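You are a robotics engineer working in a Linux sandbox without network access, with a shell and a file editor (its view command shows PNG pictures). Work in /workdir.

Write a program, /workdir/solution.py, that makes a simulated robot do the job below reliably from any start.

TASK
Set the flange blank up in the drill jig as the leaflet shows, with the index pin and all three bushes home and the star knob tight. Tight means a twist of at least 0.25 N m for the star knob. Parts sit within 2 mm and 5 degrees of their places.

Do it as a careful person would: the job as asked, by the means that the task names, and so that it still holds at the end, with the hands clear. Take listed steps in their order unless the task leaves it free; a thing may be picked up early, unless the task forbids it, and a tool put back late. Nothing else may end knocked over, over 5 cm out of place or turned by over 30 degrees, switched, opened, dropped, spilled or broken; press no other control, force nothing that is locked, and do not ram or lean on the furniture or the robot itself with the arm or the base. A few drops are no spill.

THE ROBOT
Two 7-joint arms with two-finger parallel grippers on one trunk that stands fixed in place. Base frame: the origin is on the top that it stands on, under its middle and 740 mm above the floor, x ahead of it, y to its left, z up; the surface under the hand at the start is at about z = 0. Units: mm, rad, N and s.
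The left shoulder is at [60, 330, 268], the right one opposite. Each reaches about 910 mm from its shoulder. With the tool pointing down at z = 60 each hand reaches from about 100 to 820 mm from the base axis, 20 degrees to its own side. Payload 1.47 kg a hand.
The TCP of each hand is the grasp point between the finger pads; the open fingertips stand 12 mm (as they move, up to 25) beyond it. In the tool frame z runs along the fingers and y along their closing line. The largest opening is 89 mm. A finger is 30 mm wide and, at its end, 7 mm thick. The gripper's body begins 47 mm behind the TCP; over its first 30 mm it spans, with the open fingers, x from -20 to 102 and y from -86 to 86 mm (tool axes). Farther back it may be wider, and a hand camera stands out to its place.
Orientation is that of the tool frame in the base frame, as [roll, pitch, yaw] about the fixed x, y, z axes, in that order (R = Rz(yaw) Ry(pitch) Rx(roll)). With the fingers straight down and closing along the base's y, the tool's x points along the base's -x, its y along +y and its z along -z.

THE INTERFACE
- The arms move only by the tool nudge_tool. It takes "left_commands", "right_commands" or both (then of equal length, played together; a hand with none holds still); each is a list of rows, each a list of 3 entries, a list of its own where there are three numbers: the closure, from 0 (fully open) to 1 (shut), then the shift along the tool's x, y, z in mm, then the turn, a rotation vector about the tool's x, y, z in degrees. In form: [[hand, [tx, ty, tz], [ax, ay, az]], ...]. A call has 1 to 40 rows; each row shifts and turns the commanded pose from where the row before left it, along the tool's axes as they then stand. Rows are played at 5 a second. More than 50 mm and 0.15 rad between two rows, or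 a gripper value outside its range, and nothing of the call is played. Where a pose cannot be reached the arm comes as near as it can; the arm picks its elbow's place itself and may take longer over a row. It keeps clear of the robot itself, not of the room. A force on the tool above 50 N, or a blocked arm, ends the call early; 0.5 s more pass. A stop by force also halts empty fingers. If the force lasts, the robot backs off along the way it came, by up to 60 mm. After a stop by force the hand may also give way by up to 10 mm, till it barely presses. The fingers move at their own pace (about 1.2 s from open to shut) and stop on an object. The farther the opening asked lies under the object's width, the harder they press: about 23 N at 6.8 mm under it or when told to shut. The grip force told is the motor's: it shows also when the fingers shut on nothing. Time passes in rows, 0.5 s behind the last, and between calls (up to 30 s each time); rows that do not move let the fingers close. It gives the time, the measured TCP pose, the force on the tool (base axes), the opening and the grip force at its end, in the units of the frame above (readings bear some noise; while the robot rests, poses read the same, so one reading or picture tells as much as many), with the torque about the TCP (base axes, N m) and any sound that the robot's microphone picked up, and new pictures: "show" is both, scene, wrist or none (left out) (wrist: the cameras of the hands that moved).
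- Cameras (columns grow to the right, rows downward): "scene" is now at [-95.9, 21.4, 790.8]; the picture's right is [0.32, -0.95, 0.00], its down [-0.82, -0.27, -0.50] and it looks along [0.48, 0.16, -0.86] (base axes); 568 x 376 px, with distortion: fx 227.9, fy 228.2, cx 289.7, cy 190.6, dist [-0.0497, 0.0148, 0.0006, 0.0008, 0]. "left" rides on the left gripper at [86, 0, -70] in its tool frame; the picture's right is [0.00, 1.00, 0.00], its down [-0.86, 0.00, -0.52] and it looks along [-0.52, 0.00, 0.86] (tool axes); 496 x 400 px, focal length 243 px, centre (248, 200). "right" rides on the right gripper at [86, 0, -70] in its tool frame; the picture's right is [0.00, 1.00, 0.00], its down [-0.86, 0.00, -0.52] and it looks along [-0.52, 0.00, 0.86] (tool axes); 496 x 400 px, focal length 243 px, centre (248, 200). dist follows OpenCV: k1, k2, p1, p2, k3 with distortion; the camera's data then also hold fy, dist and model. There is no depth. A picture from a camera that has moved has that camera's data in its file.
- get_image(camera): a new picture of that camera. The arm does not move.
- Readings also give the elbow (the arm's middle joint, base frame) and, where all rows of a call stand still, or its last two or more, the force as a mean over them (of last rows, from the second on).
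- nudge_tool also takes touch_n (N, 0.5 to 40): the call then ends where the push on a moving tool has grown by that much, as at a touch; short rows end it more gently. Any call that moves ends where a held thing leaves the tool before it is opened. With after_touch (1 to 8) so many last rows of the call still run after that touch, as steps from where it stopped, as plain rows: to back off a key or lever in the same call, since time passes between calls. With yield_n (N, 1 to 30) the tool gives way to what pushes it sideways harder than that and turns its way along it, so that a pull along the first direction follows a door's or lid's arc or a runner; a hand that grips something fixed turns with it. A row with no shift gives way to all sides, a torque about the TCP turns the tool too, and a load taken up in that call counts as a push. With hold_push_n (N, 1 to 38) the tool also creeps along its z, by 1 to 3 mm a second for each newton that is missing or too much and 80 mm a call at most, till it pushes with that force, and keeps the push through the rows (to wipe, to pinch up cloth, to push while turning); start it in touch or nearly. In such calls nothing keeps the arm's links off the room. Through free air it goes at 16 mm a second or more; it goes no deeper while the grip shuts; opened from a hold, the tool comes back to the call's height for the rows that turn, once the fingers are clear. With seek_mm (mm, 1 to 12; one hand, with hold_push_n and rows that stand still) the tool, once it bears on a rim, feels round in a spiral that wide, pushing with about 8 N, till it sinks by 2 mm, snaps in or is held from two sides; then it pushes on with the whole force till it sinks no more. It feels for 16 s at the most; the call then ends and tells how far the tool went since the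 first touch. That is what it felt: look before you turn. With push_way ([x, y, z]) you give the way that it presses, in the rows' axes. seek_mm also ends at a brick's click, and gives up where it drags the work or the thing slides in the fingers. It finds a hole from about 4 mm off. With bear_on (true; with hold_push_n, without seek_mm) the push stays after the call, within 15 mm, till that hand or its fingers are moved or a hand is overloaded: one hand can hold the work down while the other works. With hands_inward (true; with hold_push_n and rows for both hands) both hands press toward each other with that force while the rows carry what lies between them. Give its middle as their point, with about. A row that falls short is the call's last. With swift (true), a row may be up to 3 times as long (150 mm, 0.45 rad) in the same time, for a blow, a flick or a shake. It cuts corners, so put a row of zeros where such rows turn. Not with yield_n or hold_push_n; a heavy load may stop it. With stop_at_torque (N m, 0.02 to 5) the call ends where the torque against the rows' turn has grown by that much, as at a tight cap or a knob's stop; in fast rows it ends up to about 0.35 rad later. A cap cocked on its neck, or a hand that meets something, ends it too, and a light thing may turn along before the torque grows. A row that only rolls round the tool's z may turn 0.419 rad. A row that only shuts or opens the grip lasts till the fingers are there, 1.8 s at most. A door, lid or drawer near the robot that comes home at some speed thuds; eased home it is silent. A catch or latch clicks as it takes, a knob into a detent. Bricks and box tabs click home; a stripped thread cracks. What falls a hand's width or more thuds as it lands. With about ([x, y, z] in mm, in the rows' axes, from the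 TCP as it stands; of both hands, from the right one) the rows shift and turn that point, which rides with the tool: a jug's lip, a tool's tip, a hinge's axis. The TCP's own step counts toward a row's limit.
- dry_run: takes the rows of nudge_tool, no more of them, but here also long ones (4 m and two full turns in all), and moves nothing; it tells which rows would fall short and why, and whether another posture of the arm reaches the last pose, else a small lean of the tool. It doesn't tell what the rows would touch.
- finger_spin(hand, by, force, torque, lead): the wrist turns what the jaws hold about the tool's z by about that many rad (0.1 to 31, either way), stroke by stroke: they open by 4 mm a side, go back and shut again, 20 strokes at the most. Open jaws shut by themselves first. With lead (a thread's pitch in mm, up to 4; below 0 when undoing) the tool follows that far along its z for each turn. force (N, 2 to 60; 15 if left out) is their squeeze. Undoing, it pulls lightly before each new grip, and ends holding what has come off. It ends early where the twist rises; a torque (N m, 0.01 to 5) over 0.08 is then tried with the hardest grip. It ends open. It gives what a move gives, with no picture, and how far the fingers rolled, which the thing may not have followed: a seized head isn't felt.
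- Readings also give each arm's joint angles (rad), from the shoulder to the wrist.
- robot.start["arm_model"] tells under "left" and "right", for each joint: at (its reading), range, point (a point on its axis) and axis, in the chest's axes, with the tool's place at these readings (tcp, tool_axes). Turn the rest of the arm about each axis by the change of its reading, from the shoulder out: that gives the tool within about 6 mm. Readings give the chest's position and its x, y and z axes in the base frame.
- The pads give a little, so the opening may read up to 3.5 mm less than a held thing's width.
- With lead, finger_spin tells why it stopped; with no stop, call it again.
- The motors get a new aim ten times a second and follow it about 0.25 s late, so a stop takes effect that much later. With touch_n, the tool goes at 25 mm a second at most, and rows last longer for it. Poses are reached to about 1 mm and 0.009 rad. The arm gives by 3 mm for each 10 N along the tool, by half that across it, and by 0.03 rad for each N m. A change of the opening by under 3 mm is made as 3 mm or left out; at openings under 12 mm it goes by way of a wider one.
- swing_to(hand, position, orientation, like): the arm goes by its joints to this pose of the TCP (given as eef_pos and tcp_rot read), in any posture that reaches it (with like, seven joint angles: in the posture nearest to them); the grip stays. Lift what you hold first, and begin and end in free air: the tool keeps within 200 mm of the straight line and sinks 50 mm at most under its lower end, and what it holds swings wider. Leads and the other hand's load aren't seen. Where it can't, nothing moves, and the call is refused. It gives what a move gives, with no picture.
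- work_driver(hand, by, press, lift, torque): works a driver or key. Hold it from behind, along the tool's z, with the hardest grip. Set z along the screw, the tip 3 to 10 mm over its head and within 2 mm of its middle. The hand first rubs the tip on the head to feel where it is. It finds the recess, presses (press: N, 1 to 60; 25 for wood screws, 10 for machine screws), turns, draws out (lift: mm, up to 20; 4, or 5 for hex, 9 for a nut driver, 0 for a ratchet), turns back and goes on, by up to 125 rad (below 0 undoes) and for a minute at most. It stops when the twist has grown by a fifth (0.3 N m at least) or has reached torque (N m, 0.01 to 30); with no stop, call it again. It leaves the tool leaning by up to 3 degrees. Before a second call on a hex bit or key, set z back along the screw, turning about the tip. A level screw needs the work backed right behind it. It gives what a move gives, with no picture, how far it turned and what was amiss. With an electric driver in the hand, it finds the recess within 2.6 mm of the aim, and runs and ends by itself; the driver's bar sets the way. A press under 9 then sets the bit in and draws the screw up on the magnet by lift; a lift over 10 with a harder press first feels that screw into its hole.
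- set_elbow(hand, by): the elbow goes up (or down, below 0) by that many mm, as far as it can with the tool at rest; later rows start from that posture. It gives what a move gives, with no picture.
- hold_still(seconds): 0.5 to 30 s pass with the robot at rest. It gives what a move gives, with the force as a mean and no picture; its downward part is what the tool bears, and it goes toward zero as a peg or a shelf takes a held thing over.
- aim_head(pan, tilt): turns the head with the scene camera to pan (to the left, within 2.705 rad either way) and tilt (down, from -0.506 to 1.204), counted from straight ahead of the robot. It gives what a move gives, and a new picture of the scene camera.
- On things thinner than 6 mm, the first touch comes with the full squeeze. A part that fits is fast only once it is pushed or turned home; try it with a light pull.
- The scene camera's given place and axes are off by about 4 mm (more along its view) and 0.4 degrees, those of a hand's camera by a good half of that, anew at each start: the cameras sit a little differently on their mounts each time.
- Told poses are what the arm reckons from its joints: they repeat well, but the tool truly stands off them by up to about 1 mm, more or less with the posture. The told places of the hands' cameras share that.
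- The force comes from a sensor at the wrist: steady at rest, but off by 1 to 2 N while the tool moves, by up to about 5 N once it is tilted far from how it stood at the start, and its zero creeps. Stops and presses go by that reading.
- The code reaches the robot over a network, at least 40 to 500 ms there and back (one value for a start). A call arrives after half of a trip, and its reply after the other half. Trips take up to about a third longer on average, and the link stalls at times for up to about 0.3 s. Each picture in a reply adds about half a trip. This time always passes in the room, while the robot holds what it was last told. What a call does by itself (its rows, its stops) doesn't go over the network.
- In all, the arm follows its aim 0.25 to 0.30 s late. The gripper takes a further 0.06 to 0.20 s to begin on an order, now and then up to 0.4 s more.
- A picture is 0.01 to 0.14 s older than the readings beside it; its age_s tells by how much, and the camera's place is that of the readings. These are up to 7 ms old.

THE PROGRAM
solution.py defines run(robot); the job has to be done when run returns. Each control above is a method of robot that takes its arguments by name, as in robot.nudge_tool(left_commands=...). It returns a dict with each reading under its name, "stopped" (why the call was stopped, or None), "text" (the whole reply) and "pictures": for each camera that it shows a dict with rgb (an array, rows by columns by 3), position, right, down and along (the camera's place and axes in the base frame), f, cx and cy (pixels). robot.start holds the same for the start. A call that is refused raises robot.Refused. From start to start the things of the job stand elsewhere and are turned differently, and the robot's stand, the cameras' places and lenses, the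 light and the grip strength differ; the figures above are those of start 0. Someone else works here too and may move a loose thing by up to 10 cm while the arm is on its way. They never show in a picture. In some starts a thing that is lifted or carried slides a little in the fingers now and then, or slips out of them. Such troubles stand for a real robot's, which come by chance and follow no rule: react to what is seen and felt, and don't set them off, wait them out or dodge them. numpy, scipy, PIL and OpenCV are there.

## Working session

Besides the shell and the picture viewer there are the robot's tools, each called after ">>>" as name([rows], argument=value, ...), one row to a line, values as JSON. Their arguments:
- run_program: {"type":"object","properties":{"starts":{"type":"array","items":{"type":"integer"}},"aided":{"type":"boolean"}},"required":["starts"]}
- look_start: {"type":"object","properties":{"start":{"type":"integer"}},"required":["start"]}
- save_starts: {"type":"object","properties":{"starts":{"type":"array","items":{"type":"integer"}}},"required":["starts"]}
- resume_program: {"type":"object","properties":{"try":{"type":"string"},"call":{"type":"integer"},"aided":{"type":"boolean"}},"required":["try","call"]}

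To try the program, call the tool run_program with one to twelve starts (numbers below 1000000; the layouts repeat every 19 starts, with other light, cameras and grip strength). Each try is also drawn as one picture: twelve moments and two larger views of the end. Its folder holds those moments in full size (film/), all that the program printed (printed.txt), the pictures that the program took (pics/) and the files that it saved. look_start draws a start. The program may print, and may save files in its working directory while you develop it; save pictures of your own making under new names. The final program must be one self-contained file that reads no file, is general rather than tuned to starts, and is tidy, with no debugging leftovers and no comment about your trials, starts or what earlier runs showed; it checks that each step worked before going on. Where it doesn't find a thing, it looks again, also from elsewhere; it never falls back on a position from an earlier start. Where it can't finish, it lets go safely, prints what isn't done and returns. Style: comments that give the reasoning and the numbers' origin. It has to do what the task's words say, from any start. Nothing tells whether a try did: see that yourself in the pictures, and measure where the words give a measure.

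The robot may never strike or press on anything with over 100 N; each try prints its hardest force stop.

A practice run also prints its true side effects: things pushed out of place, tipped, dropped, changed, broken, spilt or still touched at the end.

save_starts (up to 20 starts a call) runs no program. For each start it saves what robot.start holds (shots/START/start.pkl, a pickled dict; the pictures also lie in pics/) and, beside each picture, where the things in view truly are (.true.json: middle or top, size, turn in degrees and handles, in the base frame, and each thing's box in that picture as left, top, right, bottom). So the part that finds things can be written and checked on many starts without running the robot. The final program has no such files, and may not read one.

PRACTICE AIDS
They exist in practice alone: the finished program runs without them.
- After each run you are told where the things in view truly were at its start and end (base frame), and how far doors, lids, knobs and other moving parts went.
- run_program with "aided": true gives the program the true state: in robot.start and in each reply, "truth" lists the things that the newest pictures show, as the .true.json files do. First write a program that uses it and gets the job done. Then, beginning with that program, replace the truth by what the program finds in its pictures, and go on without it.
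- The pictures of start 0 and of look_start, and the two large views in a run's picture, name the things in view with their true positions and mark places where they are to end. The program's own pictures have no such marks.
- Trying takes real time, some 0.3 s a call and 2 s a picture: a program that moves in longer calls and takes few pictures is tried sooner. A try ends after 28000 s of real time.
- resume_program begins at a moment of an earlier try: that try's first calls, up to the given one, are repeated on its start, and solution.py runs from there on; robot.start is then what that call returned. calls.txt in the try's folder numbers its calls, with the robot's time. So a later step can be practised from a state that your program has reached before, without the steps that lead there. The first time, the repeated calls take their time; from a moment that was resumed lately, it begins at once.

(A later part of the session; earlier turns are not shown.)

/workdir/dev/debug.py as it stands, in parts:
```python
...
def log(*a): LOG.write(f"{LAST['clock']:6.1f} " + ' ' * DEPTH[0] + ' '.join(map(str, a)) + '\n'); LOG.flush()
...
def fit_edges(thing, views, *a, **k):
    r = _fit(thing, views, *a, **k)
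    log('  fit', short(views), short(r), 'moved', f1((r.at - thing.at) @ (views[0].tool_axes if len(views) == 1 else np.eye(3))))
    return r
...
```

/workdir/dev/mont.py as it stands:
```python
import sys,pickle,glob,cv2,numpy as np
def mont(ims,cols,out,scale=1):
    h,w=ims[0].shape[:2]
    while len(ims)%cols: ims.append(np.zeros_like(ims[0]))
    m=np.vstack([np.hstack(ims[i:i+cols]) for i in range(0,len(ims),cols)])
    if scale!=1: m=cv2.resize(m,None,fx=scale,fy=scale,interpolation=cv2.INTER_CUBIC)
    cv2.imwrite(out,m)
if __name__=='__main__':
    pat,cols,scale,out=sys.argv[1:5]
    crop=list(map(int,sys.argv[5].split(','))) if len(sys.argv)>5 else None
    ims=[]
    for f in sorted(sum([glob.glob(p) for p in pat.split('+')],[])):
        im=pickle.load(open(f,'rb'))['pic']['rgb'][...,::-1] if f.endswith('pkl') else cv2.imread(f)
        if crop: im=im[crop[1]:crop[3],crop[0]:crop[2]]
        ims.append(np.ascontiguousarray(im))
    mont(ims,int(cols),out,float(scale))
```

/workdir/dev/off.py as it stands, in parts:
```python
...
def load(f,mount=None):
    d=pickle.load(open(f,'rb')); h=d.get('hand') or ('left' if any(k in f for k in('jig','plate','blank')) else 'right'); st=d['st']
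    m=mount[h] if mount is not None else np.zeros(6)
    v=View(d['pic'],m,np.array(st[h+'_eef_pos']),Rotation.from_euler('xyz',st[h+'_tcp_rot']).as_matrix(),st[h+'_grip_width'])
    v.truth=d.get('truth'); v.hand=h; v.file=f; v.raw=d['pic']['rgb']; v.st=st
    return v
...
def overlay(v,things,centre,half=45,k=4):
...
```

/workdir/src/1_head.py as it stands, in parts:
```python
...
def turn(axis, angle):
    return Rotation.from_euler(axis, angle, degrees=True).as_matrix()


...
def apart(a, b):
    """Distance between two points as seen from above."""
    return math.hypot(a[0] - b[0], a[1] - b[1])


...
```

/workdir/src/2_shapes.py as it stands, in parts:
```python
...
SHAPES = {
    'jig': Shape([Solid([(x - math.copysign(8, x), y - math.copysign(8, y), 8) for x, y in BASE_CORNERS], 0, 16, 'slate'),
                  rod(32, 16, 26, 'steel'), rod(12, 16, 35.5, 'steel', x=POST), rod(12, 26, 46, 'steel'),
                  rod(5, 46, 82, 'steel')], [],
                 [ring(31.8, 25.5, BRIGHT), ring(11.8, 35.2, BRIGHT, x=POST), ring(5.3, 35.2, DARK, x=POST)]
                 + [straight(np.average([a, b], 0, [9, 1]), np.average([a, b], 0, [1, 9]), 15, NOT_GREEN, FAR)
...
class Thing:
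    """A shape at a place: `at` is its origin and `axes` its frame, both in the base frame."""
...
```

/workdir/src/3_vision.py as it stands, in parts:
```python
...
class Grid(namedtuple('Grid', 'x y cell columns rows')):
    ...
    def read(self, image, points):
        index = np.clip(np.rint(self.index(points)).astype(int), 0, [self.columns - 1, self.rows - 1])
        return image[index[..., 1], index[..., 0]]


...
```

>>> run_program(starts=[41,43], aided=true)

```text
start 41: the program ran to its end; ended at 895 s after 557 calls; force stops 1, the hardest at 50 N; side effects: dj knob is still touched; picture: runs/013_start41/film.png
truly, at the start (base frame, mm): flange blank middle [244.0, 172.0, 15.0], turned 121.0 degrees; jig plate middle [392.0, 365.0, 13.0], turned 111.0 degrees; drill bush middle [311.0, -47.0, 12.0], turned -56.0 degrees; drill bush middle [285.0, -109.0, 12.0], turned 124.0 degrees; drill bush middle [479.0, 44.0, 12.0], turned 148.0 degrees; index pin middle [414.0, -83.0, 22.0], turned -179.0 degrees; clamp washer middle [260.0, -168.0, 5.0], turned -107.0 degrees; star knob middle [561.0, -253.0, 14.0], turned 21.0 degrees; flange jig leaflet middle [670.0, 52.0, 133.0], turned -92.0 degrees; bush block middle [460.0, -220.0, 11.0], turned -90.0 degrees
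truly, at the end (base frame, mm): flange blank middle [390.0, 50.0, 41.0], turned 112.0 degrees; jig plate middle [390.0, 34.0, 49.0], turned -90.0 degrees; drill bush middle [356.0, 31.0, 48.0], turned -77.0 degrees; drill bush middle [390.0, 89.0, 48.0], turned 123.0 degrees; drill bush middle [424.0, 31.0, 48.0], turned 114.0 degrees; index pin middle [390.0, -24.0, 44.0], turned -159.0 degrees; clamp washer middle [390.0, 50.0, 67.0], turned -93.0 degrees; star knob middle [283.0, -639.0, 296.0], turned 117.0 degrees
the index pin is not home
the drill bush is not where it was
the drill bush does not go in
the drill bush slipped out of the fingers
the drill bush is not home
the drill bush is not home
the drill bush is not home
the drill bush is not home
the drill bush slipped out of the fingers
the drill bush is not home
the fingers did not get the star knob
the fingers did not get the star knob
the fingers did not get the star knob
the fingers did not get the star knob
the fingers did not get the star knob
the fingers did not get the star knob
the fingers did not get the star knob
the fingers did not get the star knob
Not done: the star knob is not fitted.
clock 895.0

start 43: the program ran to its end; ended at 96 s after 212 calls; force stops 0; side effects: none; picture: runs/013_start43/film.png
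truly, at the start (base frame, mm): flange blank middle [192.0, 288.0, 15.0], turned -46.0 degrees; jig plate middle [465.0, 530.0, 13.0], turned 118.0 degrees; drill bush middle [308.0, -43.0, 12.0], turned 53.0 degrees; drill bush middle [145.0, 174.0, 12.0], turned 76.0 degrees; drill bush middle [257.0, 2.0, 12.0], turned 23.0 degrees; index pin middle [210.0, 12.0, 22.0], turned 90.0 degrees; clamp washer middle [305.0, 65.0, 5.0], turned -24.0 degrees; star knob middle [319.0, -210.0, 14.0], turned 12.0 degrees; bush block middle [410.0, -70.0, 11.0], turned -90.0 degrees; flange jig leaflet middle [593.0, 130.0, 133.0], turned -98.0 degrees; sealed tin middle [650.0, -330.0, 35.0], turned -102.0 degrees
truly, at the end (base frame, mm): flange blank middle [192.0, 288.0, 15.0], turned -46.0 degrees; jig plate middle [465.0, 530.0, 13.0], turned 118.0 degrees; drill bush middle [308.0, -43.0, 12.0], turned 53.0 degrees; drill bush middle [145.0, 174.0, 12.0], turned 76.0 degrees; drill bush middle [257.0, 2.0, 12.0], turned 23.0 degrees; index pin middle [210.0, 12.0, 22.0], turned 90.0 degrees; clamp washer middle [305.0, 65.0, 5.0], turned -24.0 degrees; star knob middle [319.0, -210.0, 14.0], turned 12.0 degrees
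no hand can get at the flange blank
no hand can get at the flange blank
no hand can get at the flange blank
no hand can get at the flange blank
no hand can get at the flange blank
no hand can get at the flange blank
no hand can get at the flange blank
no hand can get at the flange blank
Not done: the flange blank is not fitted.
Not done: the jig plate is not fitted.
Not done: the index pin is not fitted.
Not done: the drill bush is not fitted.
Not done: the drill bush is not fitted.
Not done: the drill bush is not fitted.
Not done: the clamp washer is not fitted.
Not done: the star knob is not fitted.
clock 48.6
```

```bash
cd /workdir && sed -n 1,175p runs/013_start41/log.txt | cut -c1-190 | sed 's/ J\[[^]]*\]//'
```

```text
   2.7 . L swing 0  [279.2 620.0 320.3] w88.7 F[0.2 0.2 -0.2] 
   5.8 . R swing 0  [279.6 -619.9 320.3] w88.7 F[0.0 0.1 -0.3] 
   5.8 > fetch  flange blank
   5.8  > survey 
   7.7   . L nudge 6  [299.2 518.4 300.6] w88.7 F[0.7 1.2 0.1] 
   8.6   . look v1 L P([299.1 518.9 300.5] y53 p-25)
  10.6   . L nudge 5  [498.7 529.6 315.1] w88.7 F[0.4 0.6 0.1] 
  11.5   . look v2 L P([498.8 529.5 315.1] y44 p-10)
  14.5   . L nudge 7  [514.4 212.7 315.4] w88.7 F[0.4 0.5 -0.1] 
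  16.2   . look v3 L P([514.6 211.1 315.5] y9 p-10)
  18.0   . L nudge 5  [317.4 200.3 300.4] w88.7 F[0.6 0.8 -0.1] 
  18.9   . look v4 L P([318.3 200.3 300.5] y0 p-25)
  22.7   . L nudge 14  [279.4 619.9 320.3] w88.7 F[0.1 0.2 -0.3] 
  25.6   . R nudge 11  [313.6 -350.1 300.5] w88.7 F[-0.3 0.6 0.1] 
  26.5   . look v5 R P([313.5 -350.4 300.7] y-25 p-25)
  28.5   . R nudge 5  [511.8 -360.9 316.3] w88.7 F[0.0 0.1 -0.5] 
  29.4   . look v6 R P([511.3 -361.1 315.8] y-25 p-10)
  31.7   . R nudge 7  [518.6 -53.1 316.0] w88.7 F[-0.4 0.1 -0.6] 
  32.6   . look v7 R P([517.9 -52.7 316.0] y5 p-10)
  34.6   . R nudge 5  [315.6 -44.8 300.6] w88.7 F[-0.3 0.4 -0.5] 
  35.5   . look v8 R P([315.6 -44.8 300.6] y19 p-25)
  35.5  = survey  (<jig [392.0 46.4 0.0] y-90.0 t0.0 m0.58>)<blank [246.3 169.3 0.0] y0.0 t0.0 m0.87> <plate [400.9 351.1 0.0] y110.0 t0.0 m0.87> <pin [416.0 -85.6 0.0] y0.0 t0.0 m0.29> <bus
  35.5  = plan (R P([246.3 169.3 37.2] y30 p0) 58)  
  35.5  > calibrate  R
  41.7   . R nudge 4  [391.3 46.4 229.2] w88.7 F[-0.5 0.2 -0.7] 
  42.6   . look v9 R P([391.8 46.1 229.2] y9 p-0)
  44.0   . R nudge 2  [391.7 47.1 140.5] w88.7 F[-0.5 0.7 -0.8] 
  44.9   . look v10 R P([391.9 46.6 140.2] y9 p-0)
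  48.5   . R nudge 14  [391.9 46.6 140.1] w88.7 F[-0.8 0.4 -0.2] 
  49.4   . look v11 R P([391.9 46.6 140.2] y-81 p0)
  53.3   . R nudge 15  [392.2 46.2 140.5] w88.7 F[-0.5 0.4 -0.3] 
  54.2   . look v12 R P([391.9 46.1 140.4] y-171 p0)
  54.2     fit (v9 v10 v11 v12) <jig [390.4 50.4 0.0] y-90.0 t0.0 m0.77> moved [-1.6 4.0 0.0]
  54.2  = calibrate  [0.39 2.47 2.10 -0.05 0.21 0.09]<jig [390.4 50.4 0.0] y-90.0 t0.0 m0.00> 
  54.2  = plan (R P([246.3 169.3 37.2] y-150 p0) 58)  
  56.7  . R nudge 5  [245.6 170.0 149.3] w58.0 F[-0.2 0.5 -0.4] 
  57.6  . look v13 R P([246.3 169.9 148.9] y-150 p-0)
  57.6  = sight <blank [244.5 171.0 0.0] y0.0 t0.0 m0.95> TRUE [244 172 15] y121.0 t0 
  58.8  . R nudge 2  [244.5 171.2 72.4] w58.0 F[-0.9 0.4 0.0] 
  59.7  . look v14 R P([244.3 170.5 72.3] y-150 p-0)
  59.7     fit (v13 v14) <blank [244.7 171.9 0.0] y10.1 t0.0 m0.95> moved [0.2 0.9 0.0]
  59.7  = sight <blank [244.7 171.9 0.0] y10.1 t0.0 m0.95> TRUE [244 172 15] y121.0 t0 
  59.7  > pick  R <blank [244.7 171.9 0.0] y10.1 t0.0 m0.95> 
  60.8   . R nudge 1  [245.3 172.6 62.5] w58.0 F[-0.2 -0.5 -1.0] 
  62.9   . R nudge 7 {'touch_n': 6} [244.8 172.1 37.2] w58.0 F[-0.4 0.2 -0.1] 
  64.4   . R nudge 1  [245.1 172.2 37.4] w36.0 F[-0.4 -0.3 1.0] 
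  64.4 = fetch R  cpu6.0
  64.4 > insert  R blank
  66.6  . R nudge 7  [390.2 49.3 149.3] w35.6 F[-0.5 0.1 -2.4] 
  67.5  . look v15 R P([390.3 50.0 149.5] y-165 p0)
  67.5     fit (v15) <blank [390.9 50.9 110.8] y-11.6 t0.3 m0.65> moved [1.4 -0.6 1.3]
  67.5     fit (v15) <blank [390.4 50.8 110.3] y21.9 t0.4 m0.88> moved [0.9 -0.7 -2.2]
  67.5     fit (v15) <blank [389.9 50.6 109.7] y6.8 t0.5 m0.46> moved [0.4 -0.6 -5.6]
  67.5  = check_grip  <blank [0.4 -0.7 39.2] y-6.7 t179.5 m0.00> pitch 0.4 tcp [390.3 50.0 149.5] TRUE [389 50 124] y110.0 t0 
  69.5  . R nudge 5  [391.2 49.8 90.1] w35.6 F[-0.3 0.6 -3.0] 
  70.4  . R nudge 1  [390.0 49.6 89.2] w35.6 F[-0.6 0.3 -2.7] 
  73.7  . R nudge 13 {'hold_push_n': 8} [391.0 50.1 66.4] w35.6 F[-0.4 -0.6 6.4] 
  75.4 . R nudge 1  [390.9 50.0 66.4] w51.1 F[-0.4 0.1 -0.6] 
  76.5 . R nudge 2  [389.7 49.7 106.5] w51.1 F[0.0 -0.1 -0.7] 
  77.4  . look v16 R P([390.0 49.7 106.4] y-165 p-0)
  77.4    fit (v16) <blank [390.8 50.6 26.7] y-95.8 t0.0 m1.00> moved [0.5 -0.1 -0.7]
  77.4 = check_seat  TRUE [390 50 41] y110.0 t0 
  78.9 . R nudge 1  [390.0 49.7 106.3] w67.3 F[-0.3 0.2 -0.6] 
  80.0 . R nudge 2  [390.3 49.7 152.0] w67.3 F[-0.3 0.0 -0.8] 
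  80.0 > fetch  jig plate
  84.6   . R nudge 19  [280.2 -620.0 323.0] w67.3 F[-0.2 -0.1 -0.7] 
  84.6  = plan (L P([400.9 351.1 37.4] y30 p0) 70)  
  84.6  > calibrate  L
  89.2   . L nudge 15  [389.8 50.8 229.6] w88.7 F[0.0 0.0 -0.3] 
  90.9   . look v17 L P([389.9 49.8 229.2] y-0 p-0)
  92.2   . L nudge 2  [390.5 50.6 140.8] w88.7 F[0.2 -0.1 0.0] 
  93.1   . look v18 L P([390.5 51.0 140.7] y-0 p0)
  96.7   . L nudge 14  [390.1 50.3 139.1] w88.7 F[-0.2 0.0 0.2] 
  97.6   . look v19 L P([390.4 50.4 139.5] y89 p0)
 101.5   . L nudge 15  [390.6 50.2 140.2] w88.7 F[-0.2 -0.2 0.1] 
 102.4   . look v20 L P([390.6 50.3 140.0] y180 p0)
 102.4     fit (v17 v18 v19 v20) <blank [390.7 48.4 26.0] y-93.4 t0.0 m0.96> moved [0.3 -1.9 0.0]
 102.4  = calibrate  [-0.03 -2.15 -1.05 0.35 0.06 0.03]<jig [390.7 48.4 0.0] y-93.4 t0.0 m0.00> 
 102.4  = plan (L P([400.9 351.1 37.4] y-135 p0) 70)  
 106.0  . L nudge 8  [401.5 350.4 149.5] w70.1 F[0.1 -0.2 -0.2] 
 107.7  . look v21 L P([401.1 351.6 149.6] y-135 p-0)
 107.7  = sight <plate [398.0 348.2 0.0] y110.0 t0.0 m0.84> TRUE [392 365 13] y111.0 t0 
 109.0  . L nudge 2  [398.1 347.5 68.9] w70.1 F[-0.2 -0.2 0.0] 
 109.9  . look v22 L P([397.6 347.3 68.0] y-135 p-0)
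 109.9     fit (v21 v22) <plate [398.3 348.1 -1.3] y111.3 t0.0 m0.82> moved [0.3 -0.1 -1.3]
 109.9  = sight <plate [398.3 348.1 -1.3] y111.3 t0.0 m0.82> TRUE [392 365 13] y111.0 t0 
 109.9  > pick  L <plate [398.3 348.1 -1.3] y111.3 t0.0 m0.82> 
 111.2   . L nudge 1  [399.0 348.8 58.5] w70.1 F[0.0 -0.1 -0.1] 
 113.1   . L nudge 6 {'touch_n': 6} [398.2 348.2 36.0] w70.1 F[0.1 -0.2 0.1] 
 115.1   . L nudge 1  [398.0 348.2 35.9] w47.7 F[0.1 -1.1 0.3] 
 115.1 = fetch L  cpu1.0
 115.1 > insert  L plate
 122.2  . L nudge 32  [391.2 49.1 150.1] w47.7 F[-0.2 -0.1 -3.3] 
 123.1  . look v23 L P([391.3 49.1 150.6] y20 p0)
 123.1     fit (v23) <plate [391.3 47.1 113.6] y-93.2 t0.1 m0.69> moved [0.6 -1.8 -0.2]
 123.1     fit (v23) <plate [391.6 47.4 113.4] y-93.4 t0.9 m0.56> moved [0.2 -1.7 -4.0]
 123.1     fit (v23) <plate [393.3 49.4 111.6] y-93.8 t8.2 m0.33> moved [-2.1 -0.4 -6.2]
 123.1  = check_grip  <plate [0.8 -1.8 37.0] y-66.3 t179.8 m0.00> pitch 0.2 tcp [391.3 49.1 150.6] TRUE [389 32 127] y-93.0 t0 
 125.1  . L nudge 5  [390.3 50.4 97.4] w47.7 F[0.0 -0.1 -3.2] 
 126.0  . L nudge 1  [390.3 50.4 97.6] w47.7 F[-0.1 -0.1 -3.2] 
 129.3  . L nudge 13 {'hold_push_n': 8} [391.6 49.9 72.0] w47.7 F[-0.3 -0.5 4.9] 
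 131.1 . L nudge 1  [391.5 50.1 72.1] w63.2 F[0.1 -0.3 0.0] 
 132.3 . L nudge 2  [390.5 50.2 113.5] w63.2 F[0.2 -0.1 -0.2] 
 133.2  . look v24 L P([390.7 50.4 113.4] y20 p0)
 133.2    fit (v24) <plate [391.0 48.5 35.2] y-93.1 t0.0 m0.76> moved [-0.3 -0.1 0.8]
 133.2 = check_seat  TRUE [389 34 49] y-93.0 t0 
 135.1 . L nudge 1  [390.7 50.4 113.3] w79.0 F[0.0 -0.2 -0.2] 
 136.2 . L nudge 2  [390.8 50.1 158.5] w79.0 F[-0.1 -0.2 0.0] 
 136.2 > fetch  index pin
 136.2  = plan (L P([416.0 -85.6 53.5] y105 p0) 39.5)  
 139.6  . L nudge 12  [417.1 -86.3 149.9] w39.1 F[0.1 -0.2 -0.1] 
 140.4  . look v25 L P([415.9 -86.0 149.3] y105 p0)
 140.4  = sight <pin [415.2 -84.0 0.0] y0.0 t0.0 m0.81> TRUE [414 -83 22] y-179.0 t0 
 141.9  . L nudge 2  [416.1 -84.1 86.0] w39.1 F[-0.1 -0.1 0.4] 
 142.8  . look v26 L P([415.6 -83.9 85.9] y105 p-0)
 142.8     fit (v25 v26) <pin [414.5 -83.4 -2.7] y0.0 t0.0 m1.00> moved [-0.7 1.3 -2.7]
 142.8  = sight <pin [414.5 -83.4 -2.7] y0.0 t0.0 m1.00> TRUE [414 -83 22] y-179.0 t0 
 142.8  > pick  L <pin [414.5 -83.4 -2.7] y0.0 t0.0 m1.00> 
 144.0   . L nudge 1  [414.8 -83.2 75.9] w39.1 F[0.0 -0.1 -0.1] 
 146.1   . L nudge 7 {'touch_n': 6} [414.5 -84.0 50.7] w39.1 F[0.0 -0.1 -0.2] 
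 147.6   . L nudge 1  [414.5 -83.9 50.8] w18.0 F[0.0 0.0 0.0] 
 147.6 = fetch L  
 147.6 > insert  L pin
 149.5  . L nudge 5  [386.0 -25.1 150.0] w18.0 F[0.0 -0.2 -0.3] 
 150.4  . look v27 L P([386.2 -25.3 149.8] y105 p0)
 150.4     fit (v27) <pin [385.7 -23.7 95.0] y2.8 t0.9 m1.00> moved [-1.2 -0.1 1.3]
 150.4     fit (v27) <pin [385.8 -23.7 95.3] y0.3 t0.6 m0.88> moved [-1.2 -0.1 -2.9]
 150.4     fit (v27) <pin [385.9 -24.8 88.3] y0.0 t0.0 m0.10> moved [-0.1 0.0 -0.0]
 150.4  = check_grip  <pin [-1.6 -0.2 54.8] y-77.8 t178.9 m0.00> pitch 1.0 tcp [386.2 -25.3 149.8] TRUE [386 -25 121] y-177.0 t0 
 150.4    fit (v27) <plate [390.5 48.4 36.0] y-92.8 t0.0 m0.72> moved [-0.0 0.2 0.0]
 152.3  . L nudge 5  [387.3 -27.8 107.8] w18.0 F[0.1 -0.2 -0.5] 
 153.2  . L nudge 1  [387.4 -28.0 106.9] w18.0 F[-0.1 0.0 -0.4] 
 156.9  . L nudge 15 {'hold_push_n': 8} [388.3 -28.1 97.6] w18.0 F[-2.9 3.2 8.8] 
 161.7  . L nudge 3 {'hold_push_n': 8, 'seek_mm': 4} [388.6 -23.8 75.0] w18.0 F[0.6 0.3 1.1] the left tool went since the first touch=[0.3, 4.3, -22.4] | STO
 163.0 . L nudge 1  [388.5 -23.7 74.9] w33.5 F[0.2 -0.1 -0.2] 
 164.1 . L nudge 2  [388.4 -23.4 120.1] w33.5 F[0.1 0.0 -0.1] 
 165.0  . look v28 L P([388.5 -23.7 119.9] y105 p-2)
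 165.0    fit (v28) <pin [390.3 -24.8 19.9] y-93.1 t0.0 m1.00> moved [0.1 -3.4 2.1]
 165.0  !! check_seat the index pin is not home
 166.5 . L nudge 1  [388.5 -23.6 119.8] w49.6 F[0.2 0.0 -0.2] 
 167.6 . L nudge 2  [388.1 -23.3 164.2] w49.6 F[0.2 0.0 0.1] 
 167.6 > fetch  index pin
 167.6  = plan (L P([390.3 -24.8 73.4] y105 p0) 39.5)  
 169.3  . L nudge 1  [389.9 -25.5 149.9] w39.7 F[0.0 -0.4 0.1] 
 170.2  . look v29 L P([390.0 -25.5 150.0] y105 p0)
 170.2  = sight <pin [387.1 -12.9 0.0] y0.0 t0.0 m0.90> TRUE [390 -24 44] y-177.0 t0 
 170.2  = plan (L P([387.1 -12.9 53.5] y105 p0) 39.5)  
 171.9  . L nudge 1  [387.9 -12.5 150.4] w39.7 F[0.0 -0.1 -0.3] 
 172.8  . look v30 L P([388.0 -12.7 150.2] y105 p0)
 172.8  = sight <pin [387.9 -15.3 0.0] y0.0 t0.0 m0.91> TRUE [390 -24 44] y-177.0 t0 
 174.7  . L nudge 2  [387.3 -15.6 85.9] w39.7 F[0.0 -0.2 0.2] 
 175.6  . look v31 L P([387.1 -15.2 86.0] y105 p-0)
 175.6     fit (v30 v31) <pin [390.6 -25.1 21.0] y34.8 t0.0 m1.00> moved [3.5 -12.2 21.0]
 175.6  = sight <pin [390.6 -25.1 21.0] y34.8 t0.0 m1.00> TRUE [390 -24 44] y-177.0 t0 
 175.6  = plan (L P([390.6 -25.1 74.4] y105 p0) 39.5)  
 177.8  . L nudge 3  [390.9 -25.0 149.2] w39.7 F[0.3 -0.4 -0.5] 
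 178.8  . look v32 L P([391.2 -25.3 149.4] y105 p0)
 178.8  = sight <pin [386.6 -12.4 0.0] y0.0 t0.0 m0.90> TRUE [390 -24 44] y-177.0 t0 
 178.8  = plan (L P([386.6 -12.4 53.5] y105 p0) 39.5)  
 180.7  . L nudge 2  [386.6 -12.2 150.1] w39.7 F[0.0 -0.1 0.0] 
 181.6  . look v33 L P([386.6 -12.4 150.0] y105 p-0)
 181.6  = sight <pin [387.4 -15.6 0.0] y0.0 t0.0 m0.91> TRUE [390 -24 44] y-177.0 t0 
 183.5  . L nudge 2  [387.5 -16.1 86.6] w39.7 F[-0.1 0.1 -0.1] 
 184.4  . look v34 L P([387.3 -15.7 86.7] y105 p0)
 184.4     fit (v33 v34) <pin [390.3 -25.1 20.7] y1.1 t0.0 m1.00> moved [2.9 -11.1 20.7]
 184.4  = sight <pin [390.3 -25.1 20.7] y1.1 t0.0 m1.00> TRUE [390 -24 44] y-177.0 t0 
 184.4  = plan (L P([390.3 -25.1 74.2] y105 p0) 39.5)  
 186.5  . L nudge 2  [390.0 -24.7 149.7] w39.7 F[0.2 0.3 -0.3] 
 187.4  . look v35 L P([390.3 -25.0 149.8] y105 p0)
 187.4  = sight <pin [387.1 -12.4 0.0] y0.0 t0.0 m0.90> TRUE [390 -24 44] y-177.0 t0 cpu0.7
 187.4  = plan (L P([387.1 -12.4 53.5] y105 p0) 39.5)  
 189.6  . L nudge 2  [386.8 -12.3 150.1] w39.7 F[0.1 -0.1 -0.1] 
 190.5  . look v36 L P([387.0 -12.4 150.2] y105 p0)
 190.5  = sight <pin [387.9 -15.6 0.0] y0.0 t0.0 m0.91> TRUE [390 -24 44] y-177.0 t0 
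 192.2  . L nudge 2  [388.2 -15.2 85.9] w39.7 F[-0.1 0.0 0.0] 
```

```bash
cd /workdir && cat > dev/lg.sh <<'EOF'
#!/bin/bash
# lg.sh run from to [pattern]: log lines between two clock times
awk -v a=$2 -v b=$3 '$1>=a && $1<=b' /workdir/runs/$1/log.txt | sed 's/ J\[[^]]*\]//; s/the [a-z]* tool went since the first touch//; s/nudge //; s/hold_push_n/push/; s/seek_mm/seek/; s/  */ /g' | grep -E "${4:-.}" | cut -c1-${W:-170}
EOF
chmod +x dev/lg.sh; dev/lg.sh 013_start41 225 720 'push|!!|check_|STOP|finge|survey' | head -90
```

```text
 229.3 !! sight the drill bush is not where it was
 247.5 = check_grip <bush [-2.8 -0.5 38.7] y-36.0 t179.1 m0.00> pitch 0.9 tcp [389.4 84.8 150.6] TRUE [389 90 124] y64.0 t0 
 253.1 . L 10 {'push': 8} [392.4 83.0 87.6] w20.1 F[-1.5 1.3 8.1] 
 261.0 . L 3 {'push': 8, 'seek': 4} [385.7 91.2 85.8] w20.1 F[-2.6 -2.4 10.0] =[-6.7, 8.3, -1.7] 
 278.0 . L 3 {'push': 8, 'seek': 4} [386.0 90.9 85.5] w20.1 F[1.4 1.1 5.8] =[0.3, -0.3, -0.3] 
 281.4 = check_grip <bush [-2.4 -0.3 37.7] y-35.7 t178.4 m0.00> pitch 1.6 tcp [390.1 84.3 146.4] TRUE [390 89 120] y65.0 t0 
 287.0 . L 10 {'push': 8} [391.0 83.0 88.1] w20.1 F[-3.8 3.6 15.9] 
 287.9 . L 3 {'push': 8, 'seek': 4} [390.3 82.6 87.9] w20.1 F[0.1 0.0 -0.3] =[-0.6, -0.4, 0.0] | STOP stopped in row 2 (left hand): the force on the tool passed its limit
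 305.2 . L 3 {'push': 8, 'seek': 4} [391.5 96.1 84.5] w20.1 F[-2.8 -0.6 8.3] =[-0.7, 14.3, -3.2] 
 306.8 !! insert the drill bush does not go in
 310.7 . L 4 {'touch_n': 3} [401.0 197.5 36.4] w20.1 F[0.1 -0.3 0.2] | STOP stopped in row 4 (left hand): the force on the tool changed by as much as was asked; the comma
 329.4 . L 14 [320.5 -31.1 149.3] w0.0 F[0.1 0.1 0.0] | STOP stopped in row 5 (left hand): the held thing left the tool; the commanded pose is now the measured one
 329.4 !! insert the drill bush slipped out of the fingers
 342.7 = check_grip <bush [-1.9 -0.1 38.1] y-120.3 t180.0 m0.00> pitch 0.0 tcp [391.1 84.4 149.2] TRUE [390 87 124] y121.0 t0 
 348.2 . L 10 {'push': 8} [391.9 84.5 87.5] w20.1 F[-2.1 2.1 10.3] 
 365.1 . L 3 {'push': 8, 'seek': 4} [388.9 88.1 82.4] w20.1 F[-1.7 -8.7 8.0] =[-2.7, 3.6, -4.9] 
 372.8 . L 3 {'push': 8, 'seek': 4} [388.9 85.3 76.2] w20.1 F[0.7 -0.2 1.5] =[-0.1, -2.8, -6.3] | STOP stopped in row 3 (left hand): it sank and bears again, or is held f
 376.1 = check_seat TRUE [390 89 48] y122.0 t0 
 378.6 > survey 
 413.1 = survey (<jig [390.8 48.5 0.0] y-88.9 t0.0 m0.00>)<bush [494.2 -45.0 0.0] y0.0 t0.0 m0.75> <bush [190.3 -6.0 10.0] y180.0 t90.0 m0.45> <washer [260.8 -167.2 0.0] 
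 429.2 = check_grip <bush [-1.6 0.7 37.5] y179.4 t179.4 m0.00> pitch 0.6 tcp [423.4 30.7 150.5] TRUE [425 30 125] y112.0 t1 
 434.8 . R 10 {'push': 8} [422.2 32.0 83.4] w20.1 F[-4.6 -3.2 7.5] 
 444.4 . R 3 {'push': 8, 'seek': 4} [420.6 30.2 77.6] w20.1 F[-0.5 0.4 -0.5] =[-1.4, -1.6, -5.9] | STOP stopped in row 3 (right hand): it sank and bears again, or is held
 455.4 . R 3 {'push': 8, 'seek': 4} [421.7 31.3 73.6] w20.1 F[-1.1 -0.3 -0.7] =[0.9, 1.0, -3.9] | STOP stopped in row 3 (right hand): it sank and bears again, or is held 
 458.9 !! check_seat the drill bush is not home
 473.6 = check_grip <bush [-1.5 0.6 38.4] y149.7 t179.1 m0.00> pitch 0.9 tcp [422.3 31.6 150.1] TRUE [424 31 123] y112.0 t1 
 479.2 . R 10 {'push': 8} [421.7 31.9 80.0] w20.1 F[-1.3 0.1 -1.2] 
 487.6 . R 3 {'push': 8, 'seek': 4} [422.2 30.6 75.0] w20.1 F[-1.3 0.2 -1.0] =[0.4, -1.3, -0.1] | STOP stopped in row 3 (right hand): it sank and bears again, or is held 
 491.2 !! check_seat the drill bush is not home
 507.2 = check_grip <bush [-1.6 0.5 37.7] y150.2 t179.4 m0.00> pitch 0.6 tcp [421.6 32.8 150.0] TRUE [424 32 123] y113.0 t0 
 513.0 . R 10 {'push': 8} [422.1 31.9 84.3] w20.1 F[-4.5 -2.7 7.3] 
 520.4 . R 3 {'push': 8, 'seek': 4} [421.1 29.8 77.5] w20.1 F[-1.1 0.4 -0.8] =[-1.3, -1.9, -6.7] | STOP stopped in row 3 (right hand): it sank and bears again, or is held
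 537.7 . R 3 {'push': 8, 'seek': 4} [421.5 30.8 73.9] w20.1 F[4.1 -0.2 0.8] =[0.5, 0.9, -3.3] 
 541.4 !! check_seat the drill bush is not home
 557.2 = check_grip <bush [-0.6 0.8 38.2] y150.2 t178.8 m0.00> pitch 1.2 tcp [422.8 31.7 149.4] TRUE [424 31 122] y113.0 t0 
 562.7 . R 10 {'push': 8} [421.9 31.7 85.2] w20.1 F[-4.5 -1.0 6.6] 
 568.0 . R 3 {'push': 8, 'seek': 4} [421.5 31.8 75.7] w20.1 F[0.0 -0.1 -0.4] =[-0.3, -0.1, -9.5] | STOP stopped in row 3 (right hand): it sank and bears again, or is held
 571.3 !! check_seat the drill bush is not home
 586.0 = check_grip <bush [-0.8 0.6 36.9] y150.1 t179.4 m0.00> pitch 0.6 tcp [421.6 32.2 150.2] TRUE [424 31 123] y113.0 t0 
 591.7 . R 10 {'push': 8} [422.9 32.0 84.7] w20.1 F[-4.6 -3.0 7.4] 
 594.5 . R 3 {'push': 8, 'seek': 4} [421.4 30.9 74.5] w20.1 F[-0.7 -0.4 0.2] =[-1.2, -1.2, -10.1] | STOP stopped in row 3 (right hand): it sank and bears again, or is hel
 597.8 = check_seat TRUE [423 30 48] y114.0 t0 
 600.3 !! plan no hand can get at the drill bush
 626.1 . R 4 {'touch_n': 3} [238.8 5.1 26.8] w19.5 F[-0.9 0.1 -0.6] | STOP stopped in row 4 (right hand): the force on the tool changed by as much as was asked; the comma
 645.8 . R 4 {'touch_n': 3} [245.7 -17.1 44.0] w0.0 F[-0.9 0.0 -0.3] | STOP stopped in row 1 (right hand): the held thing left the tool; the commanded pose is now the mea
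 645.8 !! set_down the drill bush slipped out of the fingers
 649.3 > survey 
 684.3 = survey (<jig [390.1 50.3 0.0] y-89.7 t0.0 m0.00>)<bush [241.1 3.7 0.0] y0.0 t0.0 m0.73> <washer [261.6 -168.0 0.0] y0.0 t0.0 m0.59> <knob [560.0 -252.0 0.0] y20.
 703.0 = check_grip <bush [-1.3 -0.5 39.9] y-150.1 t179.2 m0.00> pitch 0.7 tcp [357.4 31.6 149.6] TRUE [356 31 122] y-78.0 t0 
 708.5 . R 10 {'push': 8} [358.0 31.8 76.2] w20.1 F[-2.3 -3.0 7.2] 
 712.3 !! check_seat the drill bush is not home
```

```bash
cd /workdir && W=150 dev/lg.sh 013_start41 233 254; echo; W=150 dev/lg.sh 013_start41 416 460; echo;  W=150 dev/lg.sh 013_start41 730 775
```

```text
 233.1 . L 1 [482.4 42.7 149.4] w57.7 F[0.5 0.1 -0.3] 
 233.1 > fetch drill bush
 233.1 = plan (L P([284.3 -111.1 38.0] y150 p0) 42) 
 235.5 . L 6 [283.2 -111.2 149.9] w41.5 F[0.0 0.0 -0.1] 
 236.4 . look v44 L P([283.6 -110.9 149.9] y150 p-0)
 236.4 = sight <bush [286.8 -110.8 0.0] y0.0 t0.0 m0.60> TRUE [285 -109 12] y124.0 t0 
 237.7 . L 2 [288.0 -111.8 65.0] w41.5 F[0.1 -0.1 -0.2] 
 238.6 . look v45 L P([288.2 -111.5 65.1] y150 p0)
 238.6 fit (v44 v45) <bush [286.3 -110.9 0.3] y4.7 t0.0 m0.71> moved [0.2 -0.1 0.3]
 238.6 = sight <bush [286.3 -110.9 0.3] y4.7 t0.0 m0.71> TRUE [285 -109 12] y124.0 t0 
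 238.6 > pick L <bush [286.3 -110.9 0.3] y4.7 t0.0 m0.71> 
 239.8 . L 1 [288.6 -111.7 54.7] w41.5 F[-0.1 -0.1 0.1] 
 241.5 . L 5 {'touch_n': 6} [288.8 -112.4 38.6] w41.5 F[0.0 -0.2 0.0] 
 243.4 . L 1 [288.8 -112.8 38.4] w20.1 F[0.1 0.1 0.1] 
 243.4 = fetch L 
 243.4 > insert L bush
 246.6 . L 12 [389.6 85.3 150.6] w20.1 F[0.2 0.2 -0.7] 
 247.5 . look v46 L P([389.4 84.8 150.6] y90 p0)
 247.5 fit (v46) <bush [389.7 87.8 111.9] y-54.3 t0.6 m0.62> moved [0.2 -0.4 0.6]
 247.5 fit (v46) <bush [389.7 90.3 110.1] y-58.4 t0.9 m0.58> moved [-2.3 -0.4 -1.5]
 247.5 fit (v46) <bush [389.3 88.0 104.5] y-55.5 t0.2 m0.00> moved [0.0 0.0 0.0]
 247.5 = check_grip <bush [-2.8 -0.5 38.7] y-36.0 t179.1 m0.00> pitch 0.9 tcp [389.4 84.8 150.6] TRUE [389 90 124] y64.0 t0 
 247.5 fit (v46) <plate [391.0 48.3 36.0] y-90.5 t0.0 m0.67> moved [0.3 -0.9 -0.0]
 249.5 . L 5 [390.7 84.1 91.3] w20.1 F[-0.1 0.0 -0.5] 
 250.4 . L 1 [391.8 84.0 90.5] w20.1 F[0.0 0.1 -0.4] 
 253.1 . L 10 {'push': 8} [392.4 83.0 87.6] w20.1 F[-1.5 1.3 8.1] 

 417.1 . R 6 [491.8 -44.3 149.1] w41.9 F[-1.2 -0.1 -1.1] 
 418.0 . look v62 R P([491.8 -44.2 149.4] y0 p-0)
 418.0 = sight <bush [493.5 -45.7 0.0] y0.0 t0.0 m0.75> TRUE [493 -46 12] y141.0 t0 
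 420.0 . R 2 [491.6 -44.2 65.1] w41.9 F[-1.0 0.5 -0.9] 
 421.7 . look v63 R P([491.9 -45.4 65.1] y-0 p-0)
 421.7 fit (v62 v63) <bush [493.8 -45.5 -0.4] y-0.0 t0.0 m0.76> moved [0.3 -0.5 -0.4]
 421.7 = sight <bush [493.8 -45.5 -0.4] y-0.0 t0.0 m0.76> TRUE [493 -46 12] y141.0 t0 
 421.7 > pick R <bush [493.8 -45.5 -0.4] y-0.0 t0.0 m0.76> 
 423.0 . R 1 [491.9 -45.6 55.5] w41.9 F[-1.1 0.5 -1.0] 
 424.7 . R 5 {'touch_n': 6} [491.6 -45.8 37.4] w41.9 F[-1.3 0.2 -0.9] 
 426.2 . R 1 [491.4 -45.8 37.3] w20.1 F[-1.2 -0.1 -0.8] 
 426.2 = fetch R cpu2.9
 426.2 > insert R bush
 428.4 . R 7 [423.5 30.6 150.9] w20.1 F[-1.0 0.1 -1.7] 
 429.2 . look v64 R P([423.4 30.7 150.5] y-29 p-0)
 429.2 fit (v64) <bush [425.2 30.8 113.0] y-28.2 t1.0 m0.56> moved [0.8 0.7 -0.3]
 429.2 fit (v64) <bush [425.2 30.6 112.6] y-23.5 t1.6 m0.43> moved [0.7 0.5 -3.8]
 429.2 fit (v64) <bush [424.7 28.3 102.9] y-28.6 t0.8 m0.13> moved [-0.0 -1.8 1.9]
 429.2 = check_grip <bush [-1.6 0.7 37.5] y179.4 t179.4 m0.00> pitch 0.6 tcp [423.4 30.7 150.5] TRUE [425 30 125] y112.0 t1 
 429.2 fit (v64) <plate [390.2 50.0 36.0] y-89.6 t0.0 m0.65> moved [1.2 1.0 0.0]
 431.2 . R 5 [421.4 30.3 90.1] w20.1 F[-1.1 0.5 -1.4] 
 432.1 . R 1 [422.8 31.9 90.4] w20.1 F[-1.2 0.2 -1.5] 
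 434.8 . R 10 {'push': 8} [422.2 32.0 83.4] w20.1 F[-4.6 -3.2 7.5] 
 444.4 . R 3 {'push': 8, 'seek': 4} [420.6 30.2 77.6] w20.1 F[-0.5 0.4 -0.5] =[-1.4, -1.6, -5.9] | STOP stopped in row 3 (right hand): it sank and bea
 455.4 . R 3 {'push': 8, 'seek': 4} [421.7 31.3 73.6] w20.1 F[-1.1 -0.3 -0.7] =[0.9, 1.0, -3.9] | STOP stopped in row 3 (right hand): it sank and bear
 456.9 . R 1 [421.7 31.2 73.5] w36.0 F[-1.1 0.0 -1.3] 
 458.0 . R 2 [421.7 30.4 118.3] w36.0 F[-1.5 0.1 -1.4] 
 458.9 . look v65 R P([421.6 31.2 118.6] y-30 p1)
 458.9 fit (v65) <bush [422.0 32.1 39.3] y-89.6 t0.0 m0.75> moved [2.5 0.2 -2.3]
 458.9 !! check_seat the drill bush is not home

 732.2 . R 10 {'push': 8} [359.3 32.1 85.2] w20.1 F[-3.0 -2.9 7.1] 
 736.2 . R 3 {'push': 8, 'seek': 4} [358.6 31.6 76.0] w20.1 F[-0.3 -0.7 -0.1] =[-0.9, -0.6, -9.3] | STOP stopped in row 3 (right hand): it sank and be
 737.5 . R 1 [358.6 31.6 76.0] w36.0 F[-0.8 0.0 -0.8] 
 738.6 . R 2 [358.4 31.1 121.4] w36.0 F[-0.5 -0.1 -0.4] 
 739.5 . look v102 R P([357.9 31.3 120.9] y-150 p1)
 739.5 fit (v102) <bush [357.5 31.7 38.4] y-90.4 t0.0 m0.75> moved [0.7 -0.1 -1.4]
 739.5 = check_seat TRUE [356 31 48] y-77.0 t0 
 741.0 . R 1 [357.9 31.3 120.9] w52.1 F[-0.7 -0.1 -0.9] 
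 742.1 . R 2 [358.3 32.0 166.2] w52.1 F[-0.3 0.0 -1.0] 
 742.1 > fetch clamp washer
 742.1 = plan (R P([261.6 -168.0 24.9] y-165 p0) 68) 
 744.0 . R 5 [262.5 -167.8 149.8] w67.9 F[-0.4 -0.2 -0.9] 
 745.0 . look v103 R P([262.6 -167.5 149.8] y-165 p-0)
 745.0 = sight <washer [260.8 -167.2 0.0] y0.0 t0.0 m0.71> TRUE [260 -168 5] y-107.0 t0 
 746.4 . R 3 [259.9 -168.1 51.5] w67.9 F[-0.7 0.2 -1.1] 
 747.3 . look v104 R P([259.9 -167.7 51.8] y-165 p0)
 747.3 fit (v103 v104) <washer [260.5 -166.9 1.3] y39.6 t0.0 m0.82> moved [-0.3 0.3 1.3]
 747.3 = sight <washer [260.5 -166.9 1.3] y39.6 t0.0 m0.82> TRUE [260 -168 5] y-107.0 t0 
 747.3 > pick R <washer [260.5 -166.9 1.3] y39.6 t0.0 m0.82> 
 748.4 . R 1 [260.9 -166.9 41.0] w67.9 F[-0.4 -0.1 -1.3] 
 749.9 . R 4 {'touch_n': 6} [261.3 -166.5 26.3] w67.9 F[-0.5 0.0 -0.8] 
 751.9 . R 1 [261.3 -166.4 26.4] w45.9 F[-0.3 -0.2 -0.4] 
 751.9 = fetch R 
 751.9 > insert R washer
 754.6 . R 9 [390.9 50.4 150.2] w45.9 F[-0.6 -0.3 -2.3] 
 755.6 . look v105 R P([391.1 50.4 149.8] y-150 p-0)
 755.6 fit (v105) <washer [388.8 49.2 121.9] y53.1 t0.0 m0.84> moved [-1.7 -0.2 2.8]
 755.6 fit (v105) <washer [388.8 49.2 121.9] y53.3 t0.0 m0.82> moved [-1.7 -0.2 -1.2]
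 755.6 fit (v105) <washer [388.7 49.2 121.8] y55.0 t0.2 m0.84> moved [-1.8 -0.2 -5.1]
 755.6 = check_grip <washer [-2.6 -0.2 27.9] y-23.0 t179.9 m0.00> pitch -0.0 tcp [391.1 50.4 149.8] TRUE [389 50 128] y-92.0 t0 
 755.6 fit (v105) <plate [390.4 50.4 36.0] y-89.7 t0.0 m0.48> moved [-0.4 -0.1 -0.0]
 757.5 . R 5 [392.7 51.3 114.5] w45.9 F[-0.9 -0.2 -2.3] 
 758.5 . R 1 [392.5 52.0 114.0] w45.9 F[-1.1 0.0 -2.2] 
 761.8 . R 13 {'push': 8} [393.4 51.8 104.9] w45.9 F[-1.2 -3.8 6.6] 
 765.3 . R 3 {'push': 8, 'seek': 4} [391.5 50.3 88.4] w45.9 F[-1.1 -0.5 0.1] =[-1.7, -1.6, -16.6] | STOP stopped in row 3 (right hand): it sank and be
 766.6 . R 1 [391.5 50.3 88.3] w62.0 F[-0.5 -0.1 -0.8] 
 767.7 . R 2 [391.7 50.5 133.4] w62.0 F[-1.2 0.0 -1.0] 
 768.6 . look v106 R P([391.5 50.2 133.3] y-150 p-2)
 768.6 fit (v106) <washer [390.0 49.7 60.5] y-89.1 t0.0 m0.60> moved [-0.7 0.3 1.5]
 768.6 = check_seat TRUE [390 50 67] y-93.0 t0 
 770.0 . R 1 [391.5 50.2 133.3] w78.1 F[-1.0 -0.1 -1.4] 
 771.1 . R 2 [391.0 50.1 178.7] w78.4 F[-0.8 -0.1 -0.8] 
 771.1 > fetch star knob
 771.1 = plan (R P([560.0 -252.0 36.9] y140 p0) 61.5) 
 774.3 . R 11 [560.4 -252.3 149.0] w61.1 F[-0.8 0.0 -1.3] 
```

```bash
cd /workdir && cat >> dev/off.py <<'EOF'
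np.set_printoptions(suppress=True,precision=2,linewidth=200)
def lv(run,n):
    f=f'/workdir/runs/{run}/v{n:03d}.pkl'; d=pickle.load(open(f,'rb')); v=load(f,{d['hand']:d['mount'].copy()}); v.held=d['held'] and Thing(*d['held']); v.number=n
    return v
def true_thing(v,name,near):
    t=min([t for t in v.truth if t['name']==name],key=lambda t:apart(t['centre'],near)); h=SHAPES[name].height
    A=turn('z',t['yaw']); return Thing(name,np.array(t['centre'],float)-[0,0,h/2]-(16.5*A[:,0] if name=='jig plate' else 0),A)
EOF
cat > dev/t1.py <<'EOF'
exec(open('/workdir/dev/off.py').read())
r='013_start41'; ims=[]
for n,name,at,half in ((62,'drill bush',[493.8,-45.5,0],25),(63,'drill bush',[493.8,-45.5,0],30),(64,'drill bush',[425.2,30.8,113],38),(65,'drill bush',[424,30.6,37],38),(25,'index pin',[414.7,-84.5,0],30),(26,'index pin',[414.7,-84.5,0],50),(27,'index pin',[386,-26,96],50),(28,'index pin',[390.5,-25.5,22],50),(103,'clamp washer',[260.5,-167.5,0],38),(104,'clamp washer',[260.5,-167.5,0],60),(105,'clamp washer',[388.8,49.2,121.9],60),(106,'clamp washer',[390.4,50.4,62],60)):
    v=lv(r,n); t=Thing(name,at); t=fit_edges(t,[v],np.eye(3)[:2]); print(n,t.at,'%.2f'%t.match)
    k=300//(2*half); im=overlay(v,[(t,'edges')],t.middle,half,k); ims.append(cv2.resize(im,(300,300)))
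mont(ims,4,'pics/a.png',1.2)
EOF
python3 dev/t1.py
```

```text
62 [493.78 -45.47   0.  ] 0.85
63 [493.36 -45.43   0.  ] 0.75
64 [425.36  30.57 113.  ] 0.55
65 [423.4   31.36  37.  ] 0.70
25 [415.07 -84.68   0.  ] 1.00
26 [414.9  -85.08   0.  ] 0.74
27 [385.74 -24.17  96.  ] 1.00
28 [390.59 -26.06  22.  ] 1.00
103 [ 260.57 -167.23    0.  ] 0.74
104 [ 259.73 -166.88    0.  ] 0.68
105 [388.8  49.2 121.9] 0.84
106 [391.04  50.34  62.  ] 0.52
```

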